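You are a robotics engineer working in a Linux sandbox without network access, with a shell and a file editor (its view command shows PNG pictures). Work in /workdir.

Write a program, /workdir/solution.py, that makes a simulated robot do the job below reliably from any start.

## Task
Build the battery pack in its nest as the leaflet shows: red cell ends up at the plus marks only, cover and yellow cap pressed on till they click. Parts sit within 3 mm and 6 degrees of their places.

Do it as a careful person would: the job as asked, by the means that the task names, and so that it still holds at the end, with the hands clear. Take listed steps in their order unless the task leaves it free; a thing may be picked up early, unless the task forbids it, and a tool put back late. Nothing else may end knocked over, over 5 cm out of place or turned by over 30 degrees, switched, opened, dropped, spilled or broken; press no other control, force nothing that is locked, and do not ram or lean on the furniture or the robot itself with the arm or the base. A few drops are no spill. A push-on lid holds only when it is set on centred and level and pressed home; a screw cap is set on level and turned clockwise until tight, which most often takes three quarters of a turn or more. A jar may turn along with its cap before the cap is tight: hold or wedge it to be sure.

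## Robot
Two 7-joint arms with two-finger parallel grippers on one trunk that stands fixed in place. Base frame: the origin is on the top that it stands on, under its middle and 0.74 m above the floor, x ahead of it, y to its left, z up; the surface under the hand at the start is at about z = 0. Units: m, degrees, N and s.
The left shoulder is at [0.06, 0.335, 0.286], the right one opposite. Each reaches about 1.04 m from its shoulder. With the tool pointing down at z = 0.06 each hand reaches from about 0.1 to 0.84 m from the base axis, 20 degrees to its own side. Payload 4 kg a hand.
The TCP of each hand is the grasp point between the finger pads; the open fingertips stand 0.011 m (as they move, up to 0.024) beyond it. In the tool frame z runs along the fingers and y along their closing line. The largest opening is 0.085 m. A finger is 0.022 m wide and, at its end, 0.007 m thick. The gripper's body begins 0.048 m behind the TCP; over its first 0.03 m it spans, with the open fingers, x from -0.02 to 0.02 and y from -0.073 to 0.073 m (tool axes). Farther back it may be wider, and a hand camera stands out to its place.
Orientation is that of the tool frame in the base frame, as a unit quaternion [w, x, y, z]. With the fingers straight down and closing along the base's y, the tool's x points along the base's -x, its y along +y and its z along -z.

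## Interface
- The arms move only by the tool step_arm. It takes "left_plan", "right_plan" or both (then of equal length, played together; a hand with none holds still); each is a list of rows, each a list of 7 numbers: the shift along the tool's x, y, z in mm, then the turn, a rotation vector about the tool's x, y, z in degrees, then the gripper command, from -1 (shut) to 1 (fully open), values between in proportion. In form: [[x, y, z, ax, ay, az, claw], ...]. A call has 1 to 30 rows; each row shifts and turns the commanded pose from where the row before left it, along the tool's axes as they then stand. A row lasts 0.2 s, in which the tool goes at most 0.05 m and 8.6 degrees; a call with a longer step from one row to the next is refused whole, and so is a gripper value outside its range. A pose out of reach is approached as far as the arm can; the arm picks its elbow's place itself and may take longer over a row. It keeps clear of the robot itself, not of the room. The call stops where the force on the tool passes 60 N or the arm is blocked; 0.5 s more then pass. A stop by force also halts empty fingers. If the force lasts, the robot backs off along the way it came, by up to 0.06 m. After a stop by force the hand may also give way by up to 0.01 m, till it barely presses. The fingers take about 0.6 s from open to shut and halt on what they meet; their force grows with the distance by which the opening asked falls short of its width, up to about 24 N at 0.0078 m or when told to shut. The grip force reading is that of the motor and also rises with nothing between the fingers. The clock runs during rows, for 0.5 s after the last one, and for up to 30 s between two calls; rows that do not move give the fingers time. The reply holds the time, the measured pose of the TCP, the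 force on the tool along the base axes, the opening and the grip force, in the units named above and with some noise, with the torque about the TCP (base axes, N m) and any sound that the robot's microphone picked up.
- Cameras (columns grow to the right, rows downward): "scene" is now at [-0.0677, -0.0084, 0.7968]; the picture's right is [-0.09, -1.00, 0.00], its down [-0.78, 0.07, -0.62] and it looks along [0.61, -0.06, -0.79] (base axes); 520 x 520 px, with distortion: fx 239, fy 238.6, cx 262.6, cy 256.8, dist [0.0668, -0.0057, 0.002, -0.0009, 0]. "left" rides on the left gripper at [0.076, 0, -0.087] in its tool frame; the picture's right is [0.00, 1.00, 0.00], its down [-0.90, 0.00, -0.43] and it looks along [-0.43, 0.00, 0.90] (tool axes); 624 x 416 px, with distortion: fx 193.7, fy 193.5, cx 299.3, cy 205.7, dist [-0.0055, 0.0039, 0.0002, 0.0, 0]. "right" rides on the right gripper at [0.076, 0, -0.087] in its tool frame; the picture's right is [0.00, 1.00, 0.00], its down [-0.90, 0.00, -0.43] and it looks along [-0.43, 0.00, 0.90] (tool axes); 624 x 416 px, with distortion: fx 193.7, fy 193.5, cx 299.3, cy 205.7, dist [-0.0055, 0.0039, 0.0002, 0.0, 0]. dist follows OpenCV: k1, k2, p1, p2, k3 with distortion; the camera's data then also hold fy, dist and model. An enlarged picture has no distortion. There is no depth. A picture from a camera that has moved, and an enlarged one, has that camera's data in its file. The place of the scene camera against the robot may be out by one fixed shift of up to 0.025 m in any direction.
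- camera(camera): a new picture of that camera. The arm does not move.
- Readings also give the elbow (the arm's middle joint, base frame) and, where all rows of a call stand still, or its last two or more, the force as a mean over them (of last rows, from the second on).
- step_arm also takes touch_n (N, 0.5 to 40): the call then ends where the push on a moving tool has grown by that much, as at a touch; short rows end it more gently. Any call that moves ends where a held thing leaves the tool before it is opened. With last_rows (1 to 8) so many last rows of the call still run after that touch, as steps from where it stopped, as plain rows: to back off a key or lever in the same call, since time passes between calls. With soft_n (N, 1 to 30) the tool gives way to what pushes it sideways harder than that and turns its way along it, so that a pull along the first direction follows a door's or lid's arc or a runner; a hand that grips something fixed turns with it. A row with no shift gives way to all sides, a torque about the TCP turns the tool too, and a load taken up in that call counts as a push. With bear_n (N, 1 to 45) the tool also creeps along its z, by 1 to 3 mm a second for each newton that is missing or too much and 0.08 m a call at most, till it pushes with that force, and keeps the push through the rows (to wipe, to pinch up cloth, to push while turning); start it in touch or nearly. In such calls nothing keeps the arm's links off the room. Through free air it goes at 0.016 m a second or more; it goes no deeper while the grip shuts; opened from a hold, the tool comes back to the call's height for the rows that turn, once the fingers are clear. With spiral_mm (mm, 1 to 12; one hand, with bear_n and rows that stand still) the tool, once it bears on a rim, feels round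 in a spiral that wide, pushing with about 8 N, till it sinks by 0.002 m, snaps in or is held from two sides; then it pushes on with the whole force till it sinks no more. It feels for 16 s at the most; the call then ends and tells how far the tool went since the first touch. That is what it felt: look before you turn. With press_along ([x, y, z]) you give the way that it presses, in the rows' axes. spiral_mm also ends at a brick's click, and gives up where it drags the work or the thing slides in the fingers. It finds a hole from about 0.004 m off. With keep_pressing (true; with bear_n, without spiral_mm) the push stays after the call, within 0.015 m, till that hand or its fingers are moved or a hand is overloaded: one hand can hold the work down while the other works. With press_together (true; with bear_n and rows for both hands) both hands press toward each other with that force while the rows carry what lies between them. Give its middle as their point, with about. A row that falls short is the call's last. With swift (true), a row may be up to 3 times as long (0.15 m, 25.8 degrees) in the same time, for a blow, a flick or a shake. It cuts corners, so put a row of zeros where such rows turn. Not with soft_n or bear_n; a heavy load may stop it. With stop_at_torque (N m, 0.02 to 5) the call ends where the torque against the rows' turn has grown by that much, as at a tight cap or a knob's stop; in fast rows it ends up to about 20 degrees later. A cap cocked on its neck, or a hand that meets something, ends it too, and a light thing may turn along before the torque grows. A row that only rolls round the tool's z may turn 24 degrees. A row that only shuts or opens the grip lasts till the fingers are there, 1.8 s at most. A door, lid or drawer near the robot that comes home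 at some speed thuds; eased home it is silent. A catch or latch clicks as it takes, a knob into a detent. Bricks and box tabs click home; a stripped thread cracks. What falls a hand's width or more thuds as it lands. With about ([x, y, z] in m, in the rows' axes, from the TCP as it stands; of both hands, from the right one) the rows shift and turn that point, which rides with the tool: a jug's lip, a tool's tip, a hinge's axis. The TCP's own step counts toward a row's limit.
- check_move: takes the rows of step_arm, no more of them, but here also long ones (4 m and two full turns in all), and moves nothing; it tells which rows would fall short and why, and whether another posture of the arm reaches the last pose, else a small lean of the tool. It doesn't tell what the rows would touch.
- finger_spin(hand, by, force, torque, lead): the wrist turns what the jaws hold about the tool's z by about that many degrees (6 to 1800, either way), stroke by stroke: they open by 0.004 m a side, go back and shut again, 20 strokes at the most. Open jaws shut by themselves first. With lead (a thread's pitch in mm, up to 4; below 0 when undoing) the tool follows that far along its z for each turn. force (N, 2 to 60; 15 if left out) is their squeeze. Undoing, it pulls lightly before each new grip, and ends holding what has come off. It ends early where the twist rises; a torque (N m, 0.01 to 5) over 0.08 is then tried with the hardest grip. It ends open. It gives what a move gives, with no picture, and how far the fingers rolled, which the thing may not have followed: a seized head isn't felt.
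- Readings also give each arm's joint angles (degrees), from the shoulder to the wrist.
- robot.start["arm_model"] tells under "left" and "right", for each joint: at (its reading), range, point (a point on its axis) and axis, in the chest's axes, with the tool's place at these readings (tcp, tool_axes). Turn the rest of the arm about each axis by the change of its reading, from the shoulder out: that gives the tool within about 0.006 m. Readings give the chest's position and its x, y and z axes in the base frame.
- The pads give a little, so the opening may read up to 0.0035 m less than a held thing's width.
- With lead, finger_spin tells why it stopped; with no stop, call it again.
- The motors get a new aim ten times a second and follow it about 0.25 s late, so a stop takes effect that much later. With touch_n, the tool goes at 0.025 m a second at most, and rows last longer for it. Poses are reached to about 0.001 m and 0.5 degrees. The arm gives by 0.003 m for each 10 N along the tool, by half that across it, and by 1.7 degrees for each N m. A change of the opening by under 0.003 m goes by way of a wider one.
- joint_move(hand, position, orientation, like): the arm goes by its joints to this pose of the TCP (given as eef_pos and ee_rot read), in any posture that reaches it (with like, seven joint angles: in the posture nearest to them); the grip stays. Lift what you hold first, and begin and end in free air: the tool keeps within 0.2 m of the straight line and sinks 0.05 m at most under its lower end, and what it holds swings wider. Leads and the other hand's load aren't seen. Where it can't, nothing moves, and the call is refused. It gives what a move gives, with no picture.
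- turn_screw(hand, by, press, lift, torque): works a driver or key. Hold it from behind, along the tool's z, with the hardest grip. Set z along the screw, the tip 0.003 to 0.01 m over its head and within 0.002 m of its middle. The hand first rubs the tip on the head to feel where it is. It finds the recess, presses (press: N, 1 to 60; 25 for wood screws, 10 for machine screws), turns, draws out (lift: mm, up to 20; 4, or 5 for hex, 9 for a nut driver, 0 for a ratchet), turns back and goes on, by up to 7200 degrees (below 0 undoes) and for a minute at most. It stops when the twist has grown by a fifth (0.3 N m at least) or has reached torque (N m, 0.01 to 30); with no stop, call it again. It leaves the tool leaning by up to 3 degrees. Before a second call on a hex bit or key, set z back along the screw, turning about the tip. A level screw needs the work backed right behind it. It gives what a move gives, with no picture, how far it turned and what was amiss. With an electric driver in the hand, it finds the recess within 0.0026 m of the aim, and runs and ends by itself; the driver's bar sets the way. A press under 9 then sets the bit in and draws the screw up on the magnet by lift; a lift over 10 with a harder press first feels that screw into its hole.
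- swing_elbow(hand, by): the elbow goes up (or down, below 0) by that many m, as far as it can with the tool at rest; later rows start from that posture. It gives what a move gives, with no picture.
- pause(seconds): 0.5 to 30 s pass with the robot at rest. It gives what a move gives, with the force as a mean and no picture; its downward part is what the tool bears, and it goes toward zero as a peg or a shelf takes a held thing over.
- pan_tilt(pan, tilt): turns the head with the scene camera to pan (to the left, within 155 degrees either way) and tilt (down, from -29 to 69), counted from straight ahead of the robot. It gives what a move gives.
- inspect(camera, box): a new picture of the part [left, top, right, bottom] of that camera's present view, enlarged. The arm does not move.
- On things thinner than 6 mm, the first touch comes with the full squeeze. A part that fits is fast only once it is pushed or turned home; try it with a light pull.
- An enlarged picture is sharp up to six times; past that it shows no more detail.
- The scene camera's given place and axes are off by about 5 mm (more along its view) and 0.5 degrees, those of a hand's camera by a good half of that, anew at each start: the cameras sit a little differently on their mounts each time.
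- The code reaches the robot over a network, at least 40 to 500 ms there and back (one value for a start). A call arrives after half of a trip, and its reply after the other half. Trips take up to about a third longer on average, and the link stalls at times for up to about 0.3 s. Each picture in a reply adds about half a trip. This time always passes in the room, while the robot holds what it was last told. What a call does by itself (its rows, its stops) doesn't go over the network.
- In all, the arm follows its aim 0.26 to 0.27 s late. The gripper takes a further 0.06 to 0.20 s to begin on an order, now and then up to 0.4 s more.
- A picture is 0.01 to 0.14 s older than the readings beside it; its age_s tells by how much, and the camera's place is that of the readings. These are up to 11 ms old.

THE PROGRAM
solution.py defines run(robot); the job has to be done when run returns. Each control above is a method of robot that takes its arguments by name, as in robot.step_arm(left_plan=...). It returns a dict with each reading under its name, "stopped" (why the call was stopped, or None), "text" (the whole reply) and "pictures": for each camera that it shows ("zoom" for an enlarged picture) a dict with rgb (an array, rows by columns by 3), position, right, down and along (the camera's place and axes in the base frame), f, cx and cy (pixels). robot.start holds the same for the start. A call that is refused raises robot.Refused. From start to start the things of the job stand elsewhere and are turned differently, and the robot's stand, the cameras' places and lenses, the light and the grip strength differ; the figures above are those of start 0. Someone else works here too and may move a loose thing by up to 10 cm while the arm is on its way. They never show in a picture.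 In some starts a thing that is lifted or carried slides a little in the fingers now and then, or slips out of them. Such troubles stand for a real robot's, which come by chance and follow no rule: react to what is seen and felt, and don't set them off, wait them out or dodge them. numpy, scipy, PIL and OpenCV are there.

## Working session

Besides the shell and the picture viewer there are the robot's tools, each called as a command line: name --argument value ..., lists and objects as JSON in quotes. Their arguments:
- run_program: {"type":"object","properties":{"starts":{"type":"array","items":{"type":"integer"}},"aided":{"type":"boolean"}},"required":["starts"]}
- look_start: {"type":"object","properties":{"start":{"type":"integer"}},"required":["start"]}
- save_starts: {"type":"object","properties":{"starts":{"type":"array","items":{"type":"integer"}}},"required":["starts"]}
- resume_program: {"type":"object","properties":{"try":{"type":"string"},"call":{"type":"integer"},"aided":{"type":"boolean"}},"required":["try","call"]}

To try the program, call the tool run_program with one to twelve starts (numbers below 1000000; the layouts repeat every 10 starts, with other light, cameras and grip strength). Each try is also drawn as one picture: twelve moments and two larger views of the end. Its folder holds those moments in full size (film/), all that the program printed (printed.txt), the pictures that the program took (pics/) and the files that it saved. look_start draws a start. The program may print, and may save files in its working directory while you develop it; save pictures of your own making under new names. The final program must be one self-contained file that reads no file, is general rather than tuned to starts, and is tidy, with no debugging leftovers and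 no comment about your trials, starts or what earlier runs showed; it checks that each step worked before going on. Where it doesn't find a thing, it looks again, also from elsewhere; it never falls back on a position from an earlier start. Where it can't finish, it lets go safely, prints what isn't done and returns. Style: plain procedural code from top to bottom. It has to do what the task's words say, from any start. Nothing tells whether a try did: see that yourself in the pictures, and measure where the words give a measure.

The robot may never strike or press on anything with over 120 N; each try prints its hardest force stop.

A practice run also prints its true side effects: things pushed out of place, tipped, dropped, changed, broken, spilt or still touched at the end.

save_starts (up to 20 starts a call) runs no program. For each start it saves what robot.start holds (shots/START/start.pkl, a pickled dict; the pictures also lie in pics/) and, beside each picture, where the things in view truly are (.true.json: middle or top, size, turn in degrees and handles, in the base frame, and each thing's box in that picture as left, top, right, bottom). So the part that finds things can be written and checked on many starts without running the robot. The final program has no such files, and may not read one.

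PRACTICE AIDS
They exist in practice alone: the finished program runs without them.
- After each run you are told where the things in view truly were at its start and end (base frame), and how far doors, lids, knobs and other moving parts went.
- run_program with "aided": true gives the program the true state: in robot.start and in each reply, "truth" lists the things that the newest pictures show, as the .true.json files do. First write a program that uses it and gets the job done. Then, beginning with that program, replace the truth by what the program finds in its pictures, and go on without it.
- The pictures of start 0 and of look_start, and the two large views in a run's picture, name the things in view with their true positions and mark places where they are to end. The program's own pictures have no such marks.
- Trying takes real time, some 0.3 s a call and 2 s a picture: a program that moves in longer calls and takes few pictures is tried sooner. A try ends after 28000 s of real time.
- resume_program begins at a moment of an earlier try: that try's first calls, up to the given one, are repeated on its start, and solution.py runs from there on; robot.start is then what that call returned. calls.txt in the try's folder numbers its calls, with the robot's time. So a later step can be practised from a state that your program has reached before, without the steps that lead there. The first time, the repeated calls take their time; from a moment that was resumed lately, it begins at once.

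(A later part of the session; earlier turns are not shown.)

run_program --starts '[0,1,2,3,4,5,6,9]' --aided true

```text
start 0: the program ran to its end; ended at 936 s after 354 calls; force stops 0; side effects: none; picture: runs/026_start0/film.png
truly, at the start (base frame, m): pack shell middle [0.387, -0.227, 0.012], turned 84.0 degrees; pack cell middle [0.462, -0.216, 0.039], turned 90.0 degrees; pack cell middle [0.462, -0.3, 0.039], turned 90.0 degrees; pack cell middle [0.462, -0.258, 0.039], turned 90.0 degrees; pack cell middle [0.462, -0.342, 0.039], turned 90.0 degrees; pack cell middle [0.462, -0.384, 0.039], turned 90.0 degrees; pack cell middle [0.508, -0.258, 0.039], turned 90.0 degrees; pack cell middle [0.508, -0.216, 0.039], turned 90.0 degrees; pack cell middle [0.508, -0.3, 0.039], turned 90.0 degrees; pack cell middle [0.508, -0.342, 0.039], turned 90.0 degrees; pack cell middle [0.508, -0.384, 0.039], turned 90.0 degrees; cell frame middle [0.355, -0.433, 0.008], turned 55.0 degrees; narrow bus plate middle [0.524, 0.086, 0.012], turned 86.0 degrees; wide bus plate middle [0.528, 0.138, 0.012], turned 86.0 degrees; wide bus plate middle [0.532, 0.198, 0.012], turned 86.0 degrees; protection board middle [0.4, 0.163, 0.011], turned 76.0 degrees
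truly, at the end (base frame, m): pack shell middle [0.387, -0.227, 0.012], turned 84.0 degrees; pack cell middle [0.462, -0.216, 0.039], turned 90.0 degrees; pack cell middle [0.462, -0.3, 0.039], turned 90.0 degrees; pack cell middle [0.462, -0.258, 0.039], turned 90.0 degrees; pack cell middle [0.462, -0.342, 0.039], turned 90.0 degrees; pack cell middle [0.462, -0.384, 0.039], turned 90.0 degrees; pack cell middle [0.508, -0.258, 0.039], turned 90.0 degrees; pack cell middle [0.508, -0.216, 0.039], turned 90.0 degrees; pack cell middle [0.508, -0.3, 0.039], turned 90.0 degrees; pack cell middle [0.508, -0.342, 0.039], turned 90.0 degrees; pack cell middle [0.508, -0.384, 0.039], turned 90.0 degrees; cell frame middle [0.355, -0.433, 0.008], turned 55.0 degrees; narrow bus plate middle [0.525, 0.086, 0.012], turned 90.0 degrees; wide bus plate middle [0.53, 0.139, 0.012], turned 90.0 degrees; wide bus plate middle [0.533, 0.199, 0.012], turned 91.0 degrees; protection board middle [0.4, 0.163, 0.011], turned 76.0 degrees
spring: the fingers did not close on the spring
spring: the spring does not stay in view
spring: the fingers met something beside the spring
spring: the fingers met something beside the spring

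start 1: the program ran to its end; ended at 159 s after 63 calls; force stops 0; side effects: bp bus0 is still touched; picture: runs/026_start1/film.png
truly, at the start (base frame, m): pack shell middle [0.389, -0.217, 0.012], turned 107.0 degrees; pack cell middle [0.462, -0.216, 0.039], turned 90.0 degrees; pack cell middle [0.462, -0.3, 0.039], turned 90.0 degrees; pack cell middle [0.462, -0.258, 0.039], turned 90.0 degrees; pack cell middle [0.462, -0.342, 0.039], turned 90.0 degrees; pack cell middle [0.462, -0.384, 0.039], turned 90.0 degrees; pack cell middle [0.508, -0.258, 0.039], turned 90.0 degrees; pack cell middle [0.508, -0.216, 0.039], turned 90.0 degrees; pack cell middle [0.508, -0.3, 0.039], turned 90.0 degrees; pack cell middle [0.508, -0.342, 0.039], turned 90.0 degrees; pack cell middle [0.508, -0.384, 0.039], turned 90.0 degrees; cell frame middle [0.285, -0.274, 0.008], turned 93.0 degrees; narrow bus plate middle [0.562, 0.079, 0.012], turned 91.0 degrees; wide bus plate middle [0.561, 0.131, 0.012], turned 91.0 degrees; wide bus plate middle [0.56, 0.192, 0.012], turned 91.0 degrees; protection board middle [0.404, 0.148, 0.011], turned 65.0 degrees
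truly, at the end (base frame, m): pack shell middle [0.389, -0.217, 0.012], turned 107.0 degrees; pack cell middle [0.462, -0.216, 0.039], turned 90.0 degrees; pack cell middle [0.462, -0.3, 0.039], turned 90.0 degrees; pack cell middle [0.462, -0.258, 0.039], turned 90.0 degrees; pack cell middle [0.462, -0.342, 0.039], turned 90.0 degrees; pack cell middle [0.508, -0.258, 0.039], turned 90.0 degrees; pack cell middle [0.508, -0.216, 0.039], turned 90.0 degrees; pack cell middle [0.508, -0.3, 0.039], turned 90.0 degrees; pack cell middle [0.508, -0.342, 0.039], turned 90.0 degrees; pack cell middle [0.508, -0.384, 0.039], turned 90.0 degrees; narrow bus plate middle [0.547, -0.035, 0.032], turned 45.0 degrees; wide bus plate middle [0.561, 0.131, 0.012], turned 91.0 degrees; wide bus plate middle [0.56, 0.192, 0.012], turned 91.0 degrees; protection board middle [0.404, 0.148, 0.011], turned 65.0 degrees; latch spring middle [0.559, 0.242, 0.01], turned 91.0 degrees; release key middle [0.558, 0.284, 0.013], turned 91.0 degrees
from_matrix(upright(yaw).T @ R).as_rotvec(degrees=True)])
                              ~~~~~~~~~~~~~~~~~~~~^^^^^^^^^^^^^^^^^^^^
  File "scipy/spatial/transform/_rotation.pyx", line 1143, in scipy.spatial.transform._rotation.Rotation.from_matrix
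ValueError: Non-positive determinant (left-handed or null coordinate frame) in rotation matrix 0: [[-0.7 -0.   0.7]
 [-0.   1.   0. ]
 [ 0.7  0.   0.7]].

start 2: the program ran to its end; ended at 440 s after 185 calls; force stops 0; side effects: bp board is still touched; picture: runs/026_start2/film.png
truly, at the start (base frame, m): pack shell middle [0.382, -0.235, 0.012], turned 107.0 degrees; pack cell middle [0.462, -0.216, 0.039], turned 90.0 degrees; pack cell middle [0.462, -0.3, 0.039], turned 90.0 degrees; pack cell middle [0.462, -0.258, 0.039], turned 90.0 degrees; pack cell middle [0.462, -0.342, 0.039], turned 90.0 degrees; pack cell middle [0.462, -0.384, 0.039], turned 90.0 degrees; pack cell middle [0.508, -0.258, 0.039], turned 90.0 degrees; pack cell middle [0.508, -0.216, 0.039], turned 90.0 degrees; pack cell middle [0.508, -0.3, 0.039], turned 90.0 degrees; pack cell middle [0.508, -0.342, 0.039], turned 90.0 degrees; pack cell middle [0.508, -0.384, 0.039], turned 90.0 degrees; cell frame middle [0.336, -0.385, 0.008], turned 101.0 degrees; narrow bus plate middle [0.472, 0.159, 0.012], turned 72.0 degrees; wide bus plate middle [0.489, 0.208, 0.012], turned 72.0 degrees; wide bus plate middle [0.508, 0.266, 0.012], turned 72.0 degrees; protection board middle [0.362, 0.177, 0.011], turned 90.0 degrees
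truly, at the end (base frame, m): pack shell middle [0.382, -0.235, 0.012], turned 107.0 degrees; pack cell middle [0.462, -0.216, 0.039], turned 90.0 degrees; pack cell middle [0.462, -0.3, 0.039], turned 90.0 degrees; pack cell middle [0.462, -0.258, 0.039], turned 90.0 degrees; pack cell middle [0.462, -0.342, 0.039], turned 90.0 degrees; pack cell middle [0.462, -0.384, 0.039], turned 90.0 degrees; pack cell middle [0.508, -0.258, 0.039], turned 90.0 degrees; pack cell middle [0.508, -0.216, 0.039], turned 90.0 degrees; pack cell middle [0.508, -0.3, 0.039], turned 90.0 degrees; pack cell middle [0.508, -0.342, 0.039], turned 90.0 degrees; pack cell middle [0.508, -0.384, 0.039], turned 90.0 degrees; cell frame middle [0.336, -0.385, 0.008], turned 101.0 degrees; narrow bus plate middle [0.473, 0.159, 0.012], turned 90.0 degrees; wide bus plate middle [0.489, 0.208, 0.012], turned 72.0 degrees; wide bus plate middle [0.508, 0.266, 0.012], turned 72.0 degrees; protection board middle [0.395, 0.519, 0.03], turned -129.0 degrees
from_matrix(upright(yaw).T @ R).as_rotvec(degrees=True)])
                              ~~~~~~~~~~~~~~~~~~~~^^^^^^^^^^^^^^^^^^^^
  File "scipy/spatial/transform/_rotation.pyx", line 1143, in scipy.spatial.transform._rotation.Rotation.from_matrix
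ValueError: Non-positive determinant (left-handed or null coordinate frame) in rotation matrix 0: [[-1.  -0.  -0.3]
 [-0.   1.  -0. ]
 [-0.3  0.   1. ]].

start 3: the program ran to its end; ended at 280 s after 111 calls; force stops 0; side effects: bp bus0 is still touched; picture: runs/026_start3/film.png
truly, at the start (base frame, m): pack shell middle [0.35, -0.228, 0.012], turned 101.0 degrees; pack cell middle [0.462, -0.216, 0.039], turned 90.0 degrees; pack cell middle [0.462, -0.3, 0.039], turned 90.0 degrees; pack cell middle [0.462, -0.258, 0.039], turned 90.0 degrees; pack cell middle [0.462, -0.342, 0.039], turned 90.0 degrees; pack cell middle [0.462, -0.384, 0.039], turned 90.0 degrees; pack cell middle [0.508, -0.258, 0.039], turned 90.0 degrees; pack cell middle [0.508, -0.216, 0.039], turned 90.0 degrees; pack cell middle [0.508, -0.3, 0.039], turned 90.0 degrees; pack cell middle [0.508, -0.342, 0.039], turned 90.0 degrees; pack cell middle [0.508, -0.384, 0.039], turned 90.0 degrees; cell frame middle [0.327, -0.415, 0.008], turned 122.0 degrees; narrow bus plate middle [0.56, 0.082, 0.012], turned 98.0 degrees; wide bus plate middle [0.552, 0.133, 0.012], turned 98.0 degrees; wide bus plate middle [0.543, 0.193, 0.012], turned 98.0 degrees; protection board middle [0.37, 0.169, 0.011], turned 79.0 degrees
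truly, at the end (base frame, m): pack shell middle [0.35, -0.228, 0.012], turned 101.0 degrees; pack cell middle [0.462, -0.216, 0.039], turned 90.0 degrees; pack cell middle [0.462, -0.3, 0.039], turned 90.0 degrees; pack cell middle [0.462, -0.258, 0.039], turned 90.0 degrees; pack cell middle [0.462, -0.342, 0.039], turned 90.0 degrees; pack cell middle [0.462, -0.384, 0.039], turned 90.0 degrees; pack cell middle [0.508, -0.258, 0.039], turned 90.0 degrees; pack cell middle [0.508, -0.216, 0.039], turned 90.0 degrees; pack cell middle [0.508, -0.3, 0.039], turned 90.0 degrees; pack cell middle [0.508, -0.342, 0.039], turned 90.0 degrees; pack cell middle [0.508, -0.384, 0.039], turned 90.0 degrees; cell frame middle [0.327, -0.415, 0.008], turned 122.0 degrees; narrow bus plate middle [0.55, -0.035, 0.033], turned 46.0 degrees; wide bus plate middle [0.553, 0.134, 0.012], turned 90.0 degrees; wide bus plate middle [0.543, 0.193, 0.012], turned 98.0 degrees; protection board middle [0.37, 0.169, 0.011], turned 79.0 degrees
from_matrix(upright(yaw).T @ R).as_rotvec(degrees=True)])
                              ~~~~~~~~~~~~~~~~~~~~^^^^^^^^^^^^^^^^^^^^
  File "scipy/spatial/transform/_rotation.pyx", line 1143, in scipy.spatial.transform._rotation.Rotation.from_matrix
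ValueError: Non-positive determinant (left-handed or null coordinate frame) in rotation matrix 0: [[-0.7 -0.   0.7]
 [-0.   1.  -0. ]
 [ 0.7  0.   0.7]].

start 4: the program ran to its end; ended at 194 s after 75 calls; force stops 0; side effects: bp bus0 is still touched; picture: runs/026_start4/film.png
truly, at the start (base frame, m): pack shell middle [0.386, -0.237, 0.012], turned 83.0 degrees; pack cell middle [0.462, -0.216, 0.039], turned 90.0 degrees; pack cell middle [0.462, -0.3, 0.039], turned 90.0 degrees; pack cell middle [0.462, -0.258, 0.039], turned 90.0 degrees; pack cell middle [0.462, -0.342, 0.039], turned 90.0 degrees; pack cell middle [0.462, -0.384, 0.039], turned 90.0 degrees; pack cell middle [0.508, -0.258, 0.039], turned 90.0 degrees; pack cell middle [0.508, -0.216, 0.039], turned 90.0 degrees; pack cell middle [0.508, -0.3, 0.039], turned 90.0 degrees; pack cell middle [0.508, -0.342, 0.039], turned 90.0 degrees; pack cell middle [0.508, -0.384, 0.039], turned 90.0 degrees; cell frame middle [0.252, -0.367, 0.008], turned 93.0 degrees; narrow bus plate middle [0.55, 0.006, 0.012], turned 91.0 degrees; wide bus plate middle [0.549, 0.058, 0.012], turned 91.0 degrees; wide bus plate middle [0.549, 0.119, 0.012], turned 91.0 degrees; protection board middle [0.408, 0.138, 0.011], turned 86.0 degrees
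truly, at the end (base frame, m): pack shell middle [0.386, -0.237, 0.012], turned 83.0 degrees; pack cell middle [0.462, -0.216, 0.039], turned 90.0 degrees; pack cell middle [0.462, -0.3, 0.039], turned 90.0 degrees; pack cell middle [0.462, -0.258, 0.039], turned 90.0 degrees; pack cell middle [0.462, -0.342, 0.039], turned 90.0 degrees; pack cell middle [0.462, -0.384, 0.039], turned 90.0 degrees; pack cell middle [0.508, -0.258, 0.039], turned 90.0 degrees; pack cell middle [0.508, -0.216, 0.039], turned 90.0 degrees; pack cell middle [0.508, -0.3, 0.039], turned 90.0 degrees; pack cell middle [0.508, -0.342, 0.039], turned 90.0 degrees; pack cell middle [0.508, -0.384, 0.039], turned 90.0 degrees; cell frame middle [0.252, -0.367, 0.008], turned 93.0 degrees; narrow bus plate middle [0.553, 0.349, 0.027], turned -90.0 degrees; wide bus plate middle [0.549, 0.058, 0.012], turned 91.0 degrees; wide bus plate middle [0.549, 0.119, 0.012], turned 91.0 degrees; protection board middle [0.408, 0.138, 0.011], turned 86.0 degrees
from_matrix(upright(yaw).T @ R).as_rotvec(degrees=True)])
                              ~~~~~~~~~~~~~~~~~~~~^^^^^^^^^^^^^^^^^^^^
  File "scipy/spatial/transform/_rotation.pyx", line 1143, in scipy.spatial.transform._rotation.Rotation.from_matrix
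ValueError: Non-positive determinant (left-handed or null coordinate frame) in rotation matrix 0: [[-0.6 -0.  -0.8]
 [-0.   1.  -0. ]
 [-0.8  0.   0.6]].

start 5: the program ran to its end; ended at 1097 s after 448 calls; force stops 0; side effects: none; picture: runs/026_start5/film.png
truly, at the start (base frame, m): pack shell middle [0.375, -0.123, 0.012], turned 98.0 degrees; pack cell middle [0.462, -0.116, 0.039], turned 90.0 degrees; pack cell middle [0.462, -0.2, 0.039], turned 90.0 degrees; pack cell middle [0.462, -0.158, 0.039], turned 90.0 degrees; pack cell middle [0.462, -0.242, 0.039], turned 90.0 degrees; pack cell middle [0.462, -0.284, 0.039], turned 90.0 degrees; pack cell middle [0.508, -0.158, 0.039], turned 90.0 degrees; pack cell middle [0.508, -0.116, 0.039], turned 90.0 degrees; pack cell middle [0.508, -0.2, 0.039], turned 90.0 degrees; pack cell middle [0.508, -0.242, 0.039], turned 90.0 degrees; pack cell middle [0.508, -0.284, 0.039], turned 90.0 degrees; cell frame middle [0.326, -0.311, 0.008], turned 77.0 degrees; narrow bus plate middle [0.558, 0.243, 0.012], turned 97.0 degrees; wide bus plate middle [0.552, 0.294, 0.012], turned 97.0 degrees; wide bus plate middle [0.544, 0.355, 0.012], turned 97.0 degrees; protection board middle [0.367, 0.227, 0.011], turned 77.0 degrees
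truly, at the end (base frame, m): pack shell middle [0.375, -0.123, 0.012], turned 98.0 degrees; pack cell middle [0.462, -0.116, 0.039], turned 90.0 degrees; pack cell middle [0.462, -0.2, 0.039], turned 90.0 degrees; pack cell middle [0.462, -0.158, 0.039], turned 90.0 degrees; pack cell middle [0.462, -0.242, 0.039], turned 90.0 degrees; pack cell middle [0.462, -0.284, 0.039], turned 90.0 degrees; pack cell middle [0.508, -0.158, 0.039], turned 90.0 degrees; pack cell middle [0.508, -0.116, 0.039], turned 90.0 degrees; pack cell middle [0.508, -0.2, 0.039], turned 90.0 degrees; pack cell middle [0.508, -0.242, 0.039], turned 90.0 degrees; pack cell middle [0.508, -0.284, 0.039], turned 90.0 degrees; cell frame middle [0.326, -0.311, 0.008], turned 77.0 degrees; narrow bus plate middle [0.558, 0.243, 0.012], turned 97.0 degrees; wide bus plate middle [0.554, 0.295, 0.012], turned 90.0 degrees; wide bus plate middle [0.545, 0.355, 0.012], turned 90.0 degrees; protection board middle [0.367, 0.228, 0.011], turned 90.0 degrees
spring: stopped in row 5 (left hand): the held thing left the tool; the commanded pose is now the measured one
spring: the spring does not stay in view
spring: the fingers met something beside the spring
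spring: the spring does not stay in view
spring: the fingers met something beside the spring
spring: the fingers met something beside the spring
spring: the fingers met something beside the spring
spring: the spring does not stay in view
spring: the fingers met something beside the spring
spring: the fingers met something beside the spring

start 6: the program ran to its end; ended at 320 s after 128 calls; force stops 0; side effects: bp bus0 is still touched; picture: runs/026_start6/film.png
truly, at the start (base frame, m): pack shell middle [0.38, -0.096, 0.012], turned 90.0 degrees; pack cell middle [0.462, -0.116, 0.039], turned 90.0 degrees; pack cell middle [0.462, -0.2, 0.039], turned 90.0 degrees; pack cell middle [0.462, -0.158, 0.039], turned 90.0 degrees; pack cell middle [0.462, -0.242, 0.039], turned 90.0 degrees; pack cell middle [0.462, -0.284, 0.039], turned 90.0 degrees; pack cell middle [0.508, -0.158, 0.039], turned 90.0 degrees; pack cell middle [0.508, -0.116, 0.039], turned 90.0 degrees; pack cell middle [0.508, -0.2, 0.039], turned 90.0 degrees; pack cell middle [0.508, -0.242, 0.039], turned 90.0 degrees; pack cell middle [0.508, -0.284, 0.039], turned 90.0 degrees; cell frame middle [0.367, -0.31, 0.008], turned 90.0 degrees; narrow bus plate middle [0.483, 0.256, 0.012], turned 78.0 degrees; wide bus plate middle [0.494, 0.307, 0.012], turned 78.0 degrees; wide bus plate middle [0.506, 0.367, 0.012], turned 78.0 degrees; protection board middle [0.365, 0.255, 0.011], turned 93.0 degrees
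truly, at the end (base frame, m): pack shell middle [0.38, -0.096, 0.012], turned 90.0 degrees; pack cell middle [0.462, -0.116, 0.039], turned 90.0 degrees; pack cell middle [0.462, -0.2, 0.039], turned 90.0 degrees; pack cell middle [0.462, -0.158, 0.039], turned 90.0 degrees; pack cell middle [0.462, -0.242, 0.039], turned 90.0 degrees; pack cell middle [0.462, -0.284, 0.039], turned 90.0 degrees; pack cell middle [0.508, -0.158, 0.039], turned 90.0 degrees; pack cell middle [0.508, -0.116, 0.039], turned 90.0 degrees; pack cell middle [0.508, -0.2, 0.039], turned 90.0 degrees; pack cell middle [0.508, -0.242, 0.039], turned 90.0 degrees; pack cell middle [0.508, -0.284, 0.039], turned 90.0 degrees; cell frame middle [0.367, -0.31, 0.008], turned 90.0 degrees; narrow bus plate middle [0.551, 0.182, 0.027], turned -85.0 degrees; wide bus plate middle [0.494, 0.307, 0.012], turned 78.0 degrees; wide bus plate middle [0.507, 0.368, 0.012], turned 90.0 degrees; protection board middle [0.364, 0.255, 0.011], turned 90.0 degrees
from_matrix(upright(yaw).T @ R).as_rotvec(degrees=True)])
                              ~~~~~~~~~~~~~~~~~~~~^^^^^^^^^^^^^^^^^^^^
  File "scipy/spatial/transform/_rotation.pyx", line 1143, in scipy.spatial.transform._rotation.Rotation.from_matrix
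ValueError: Non-positive determinant (left-handed or null coordinate frame) in rotation matrix 0: [[-0.6 -0.  -0.8]
 [-0.   1.  -0. ]
 [-0.8  0.   0.6]].

start 9: the program ran to its end; ended at 311 s after 144 calls; force stops 0; side effects: bp board is still touched; picture: runs/026_start9/film.png
truly, at the start (base frame, m): pack shell middle [0.328, -0.332, 0.012], turned 105.0 degrees; pack cell middle [0.462, -0.316, 0.039], turned 90.0 degrees; pack cell middle [0.462, -0.4, 0.039], turned 90.0 degrees; pack cell middle [0.462, -0.358, 0.039], turned 90.0 degrees; pack cell middle [0.462, -0.442, 0.039], turned 90.0 degrees; pack cell middle [0.462, -0.484, 0.039], turned 90.0 degrees; pack cell middle [0.508, -0.358, 0.039], turned 90.0 degrees; pack cell middle [0.508, -0.316, 0.039], turned 90.0 degrees; pack cell middle [0.508, -0.4, 0.039], turned 90.0 degrees; pack cell middle [0.508, -0.442, 0.039], turned 90.0 degrees; pack cell middle [0.508, -0.484, 0.039], turned 90.0 degrees; cell frame middle [0.336, -0.5, 0.008], turned 59.0 degrees; narrow bus plate middle [0.504, -0.004, 0.012], turned 85.0 degrees; wide bus plate middle [0.508, 0.048, 0.012], turned 85.0 degrees; wide bus plate middle [0.513, 0.109, 0.012], turned 85.0 degrees; protection board middle [0.374, 0.059, 0.011], turned 76.0 degrees
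truly, at the end (base frame, m): pack shell middle [0.328, -0.332, 0.012], turned 105.0 degrees; pack cell middle [0.462, -0.316, 0.039], turned 90.0 degrees; pack cell middle [0.462, -0.4, 0.039], turned 90.0 degrees; pack cell middle [0.462, -0.358, 0.039], turned 90.0 degrees; pack cell middle [0.462, -0.442, 0.039], turned 90.0 degrees; pack cell middle [0.462, -0.484, 0.039], turned 90.0 degrees; pack cell middle [0.508, -0.358, 0.039], turned 90.0 degrees; pack cell middle [0.508, -0.316, 0.039], turned 90.0 degrees; pack cell middle [0.508, -0.4, 0.039], turned 90.0 degrees; pack cell middle [0.508, -0.442, 0.039], turned 90.0 degrees; pack cell middle [0.508, -0.484, 0.039], turned 90.0 degrees; cell frame middle [0.336, -0.5, 0.008], turned 59.0 degrees; narrow bus plate middle [0.504, -0.004, 0.012], turned 85.0 degrees; wide bus plate middle [0.508, 0.048, 0.012], turned 85.0 degrees; wide bus plate middle [0.515, 0.108, 0.012], turned 90.0 degrees; protection board middle [0.47, 0.395, 0.031], turned -178.0 degrees
Rotation.from_matrix(upright(yaw).T @ R).as_rotvec(degrees=True)])
                              ~~~~~~~~~~~~~~~~~~~~^^^^^^^^^^^^^^^^^^^^
  File "scipy/spatial/transform/_rotation.pyx", line 1143, in scipy.spatial.transform._rotation.Rotation.from_matrix
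ValueError: Non-positive determinant (left-handed or null coordinate frame) in rotation matrix 0: [[-1. -0. -0.]
 [ 0.  1.  0.]
 [-0.  0.  1.]].
```

```bash
cd /workdir; ls; wc -l src/*.py; cat src/motion.py
```

```text
__pycache__
ba.py
base.py
fd2.py
fd3.py
fitdims.py
lg.sh
mk.sh
mki.sh
off.py
pics
runs
shots
sl.sh
sl2.sh
solution.py
src
start0
tmp
tools.py
   75 src/dev.py
   59 src/dev0.py
   45 src/inject.py
  760 src/main.py
  196 src/motion.py
   12 src/t1.py
   16 src/t2.py
   26 src/t3.py
   22 src/t4.py
   30 src/t5.py
  588 src/vision.py
 1829 total
"""Builds the battery pack in its nest, in the order of the leaflet. Lengths are in mm, angles in degrees."""
from itertools import chain, product

import cv2
import numpy as np
from scipy import ndimage
from scipy.optimize import least_squares
from scipy.spatial import ConvexHull
from scipy.spatial.transform import Rotation

HANDS = ('left', 'right')
SIDE = {'left': 1, 'right': -1}
DOWN = np.diag([-1.0, 1.0, -1.0])
UP = np.array([0.0, 0.0, 1.0])
SHOULDER = np.array([60.0, 335.0, 286.0])
UPPER_ARM, FOREARM, HAND_LENGTH = 421.0, 314.5, 309.5

now = {}        # the latest readings
sounds = []     # what has been heard
aim = {}        # hand -> commanded position and orientation
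jaws = {}       # hand -> commanded opening
lens = {}       # hand -> its camera's place, axes and lens as given at the start
mount = {}      # hand -> correction of that camera's place and turn
gains = {}      # hand -> colour balance of that camera
where = {}      # thing -> its pose, while it stands outside the pack
built = {}      # thing -> its pose in the pack
kinds = {}      # thing -> its kind
pack = {}       # pose of the nest and height of what has been built in it
bench = {}      # the table's extent, its bare places and the corners of what is fixed on it


class Trouble(Exception):
    """A step did not work."""


# ---------------------------------------------------------------- moving

def turn(axis, degrees):
    return Rotation.from_euler(axis, degrees, degrees=True).as_matrix()


def upright(yaw):
    return turn('z', yaw) @ DOWN


def wrist_of(hand, tool):
    """The wrist as seen from the shoulder."""
    return tool[0] - HAND_LENGTH * tool[1][:, 2] - SHOULDER * [1, SIDE[hand], 1]


def heading(hand, tool):
    """The tool's yaw, counted within the range of the wrist, and how far that is from the middle of the range."""
    x, y, _ = wrist_of(hand, tool)
    middle = 180 + np.degrees(np.arctan2(y, x))
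    twist = wrap(np.degrees(np.arctan2(-tool[1][0, 1], tool[1][1, 1])) - middle)
    return middle + twist, twist


def strain(hand, tool):
    """A cost that grows steeply where a pose nears the limits of the elbow or the wrist, lies far across the trunk,
    or leans so that it draws the elbow in toward the leaflet."""
    wrist = wrist_of(hand, tool)
    span = np.linalg.norm(wrist)
    along = wrist / span
    across = UP - along * along[2]
    ahead = (UPPER_ARM ** 2 - FOREARM ** 2 + span ** 2) / (2 * span)
    forearm = wrist - ahead * along - np.sqrt(max(UPPER_ARM ** 2 - ahead ** 2, 0)) * across / np.linalg.norm(across)
    bend = np.degrees(np.arccos(forearm @ tool[1][:, 2] / np.linalg.norm(forearm)))
    twist = abs(heading(hand, tool)[1])
    inward = SIDE[hand] * (wrist[0] * tool[1][1, 2] - wrist[1] * tool[1][0, 2]) / np.hypot(*wrist[:2])
    return (twist / 100 + 3 * max(0, 256 - span, span - 712) + 6 * (max(0, bend - 110) + max(0, twist - 155))
            + 400 * max(0, inward - 0.35) + 0.5 * max(0, -200 - SIDE[hand] * tool[0][1]))


def tcp(hand):
    w, x, y, z = now[hand + '_ee_rot']
    return np.array(now[hand + '_eef_pos']) * 1000, Rotation.from_quat([x, y, z, w]).as_matrix()


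def opening(hand):
    return now[hand + '_gripper_width'] * 1000


def force(hand):
    return np.array(now[hand + '_wrist_force'])


def tip_length(width):
    """How far the fingertips stand beyond the TCP at this opening."""
    return np.sqrt(57.5 ** 2 - (width / 2 - 5.5) ** 2) - 33.0


def angle_between(a, b):
    return np.degrees(Rotation.from_matrix(a.T @ b).magnitude())


def note(reply):
    now.update(reply)
    sounds.append(reply.get('heard') or '')


def move(robot, hand, targets, width=None, step=30.0, rest=2, **options):
    """Go through the poses on straight lines. Returns why the arm stopped, or None."""
    if width is not None:
        jaws[hand] = width
    claw = float(np.clip(jaws[hand] / 42.6 - 1, -1, 1))
    p, R = aim[hand]
    rows = []
    for goal, goal_R in targets:
        p0, R0 = p, R
        spin = Rotation.from_matrix(R0.T @ goal_R).as_rotvec()
        n = int(max(1, np.ceil(np.linalg.norm(goal - p0) / step), np.ceil(np.degrees(np.linalg.norm(spin)) / 8)))
        for k in range(1, n + 1):
            shift = np.round(R.T @ (p0 + (goal - p0) * k / n - p), 1)
            left_to_turn = R.T @ R0 @ Rotation.from_rotvec(spin * k / n).as_matrix()
            twist = np.round(Rotation.from_matrix(left_to_turn).as_rotvec(degrees=True), 1)
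            rows.append([*map(float, shift), *map(float, twist), claw])
            p, R = p + R @ shift, R @ Rotation.from_rotvec(twist, degrees=True).as_matrix()
    rows += [[0.0] * 6 + [claw]] * rest
    for first in range(0, len(rows), 30):
        note(robot.step_arm(**{hand + '_plan': rows[first:first + 30]}, **options))
        if now['stopped']:
            aim[hand] = tcp(hand)
            return now['stopped']
    at, at_R = tcp(hand)
    if rest and np.linalg.norm(force(hand)) < 2.5:
        astray = np.linalg.norm(at - p) > 9 or angle_between(at_R, R) > 3
        share = 1.0 if astray else 0.15
        p = p + share * (at - p)
        R = R @ Rotation.from_rotvec(share * Rotation.from_matrix(R.T @ at_R).as_rotvec()).as_matrix()
    aim[hand] = p, R
    return None


def settle(robot, hand, p, R, tolerance):
    """Take out the error that friction in the joints has left, sideways above all. Returns why the arm stopped, or None."""
    for _ in range(3):
        at, at_R = tcp(hand)
        if np.hypot(*(p - at)[:2]) < tolerance and abs(p[2] - at[2]) < 3 * tolerance and angle_between(at_R, R) < 1.25 * tolerance:
            return None
        stopped = move(robot, hand, [(aim[hand][0] + 0.8 * (p - at), R @ at_R.T @ aim[hand][1])])
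        if stopped:
            return stopped
    return None


def course(hand, start, end):
    """Poses in small steps from one to the other. A leaning tool is set upright before it swings round."""
    keys = []
    for p, R in (start, end):
        yaw = heading(hand, (p, R))[0]
        keys.append(np.r_[p, yaw, Rotation.from_matrix(upright(yaw).T @ R).as_rotvec(degrees=True)])
    if abs(keys[1][3] - keys[0][3]) > 30 and max(np.linalg.norm(key[4:]) for key in keys) > 20:
        keys[1:1] = [np.r_[key[:4], 0, 0, 0] for key in keys]
    steps = [np.linspace(a, b, int(max(np.linalg.norm((b - a)[:3]) / 29, np.linalg.norm((b - a)[3:]) / 7.7)) + 2)[1:]
             for a, b in zip(keys, keys[1:])]
    return [(key[:3], upright(key[3]) @ Rotation.from_rotvec(key[4:], degrees=True).as_matrix()) for key in np.vstack(steps)]


def go_home(robot, hand):
    """Take the arm by its joints to its plain posture, high over its own side of the table."""
    y = SIDE[hand] * np.clip(SIDE[hand] * tcp(hand)[0][1], 240, 440)
    note(robot.joint_move(hand=hand, position=[0.42, float(y) / 1000, 0.33], orientation=[0, 1, 0, 0], like=[0, 20, 0, 90, 0, 70, 0]))
    aim[hand] = tcp(hand)


def travel(robot, hand, p, R, height, width=None, slack=10):
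    """Rise to the height, cross over and come down to the pose. An arm that has wound itself up, or has fallen
    short, goes home first."""
    _, _, upper_roll, _, fore_roll, bend, _ = now[hand + '_joint angles']
    wound = max(abs(upper_roll), abs(fore_roll)) > 70 or bend < 10 or aim[hand][1][2, 2] > -0.8
    far = angle_between(aim[hand][1], R) > 20 or np.linalg.norm(aim[hand][0] - p) > 150
    for by_home in (wound and far, True):
        if by_home:
            rise(robot, hand, 250 - aim[hand][0][2])
            go_home(robot, hand)
        p0, R0 = aim[hand]
        height = max(height, p[2])
        start, end = (np.r_[p0[:2], max(height, p0[2])], R0), (np.r_[p[:2], height], R)
        way = [start] * int(start[0][2] > p0[2] + 1) + course(hand, start, end) + [(p, R)] * int(height > p[2])
        stopped = move(robot, hand, way, width)
        if stopped:
            raise Trouble(stopped)
        if np.linalg.norm(tcp(hand)[0] - p) < slack:
            return
    raise Trouble('the %s hand fell short of its goal' % hand)


def rise(robot, hand, by):
    p, R = aim[hand]
    return move(robot, hand, [(p + max(by, 0) * UP, R)], step=10)


def set_jaws(robot, hand, width):
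    move(robot, hand, [], width=width, rest=3)
    return opening(hand)
```

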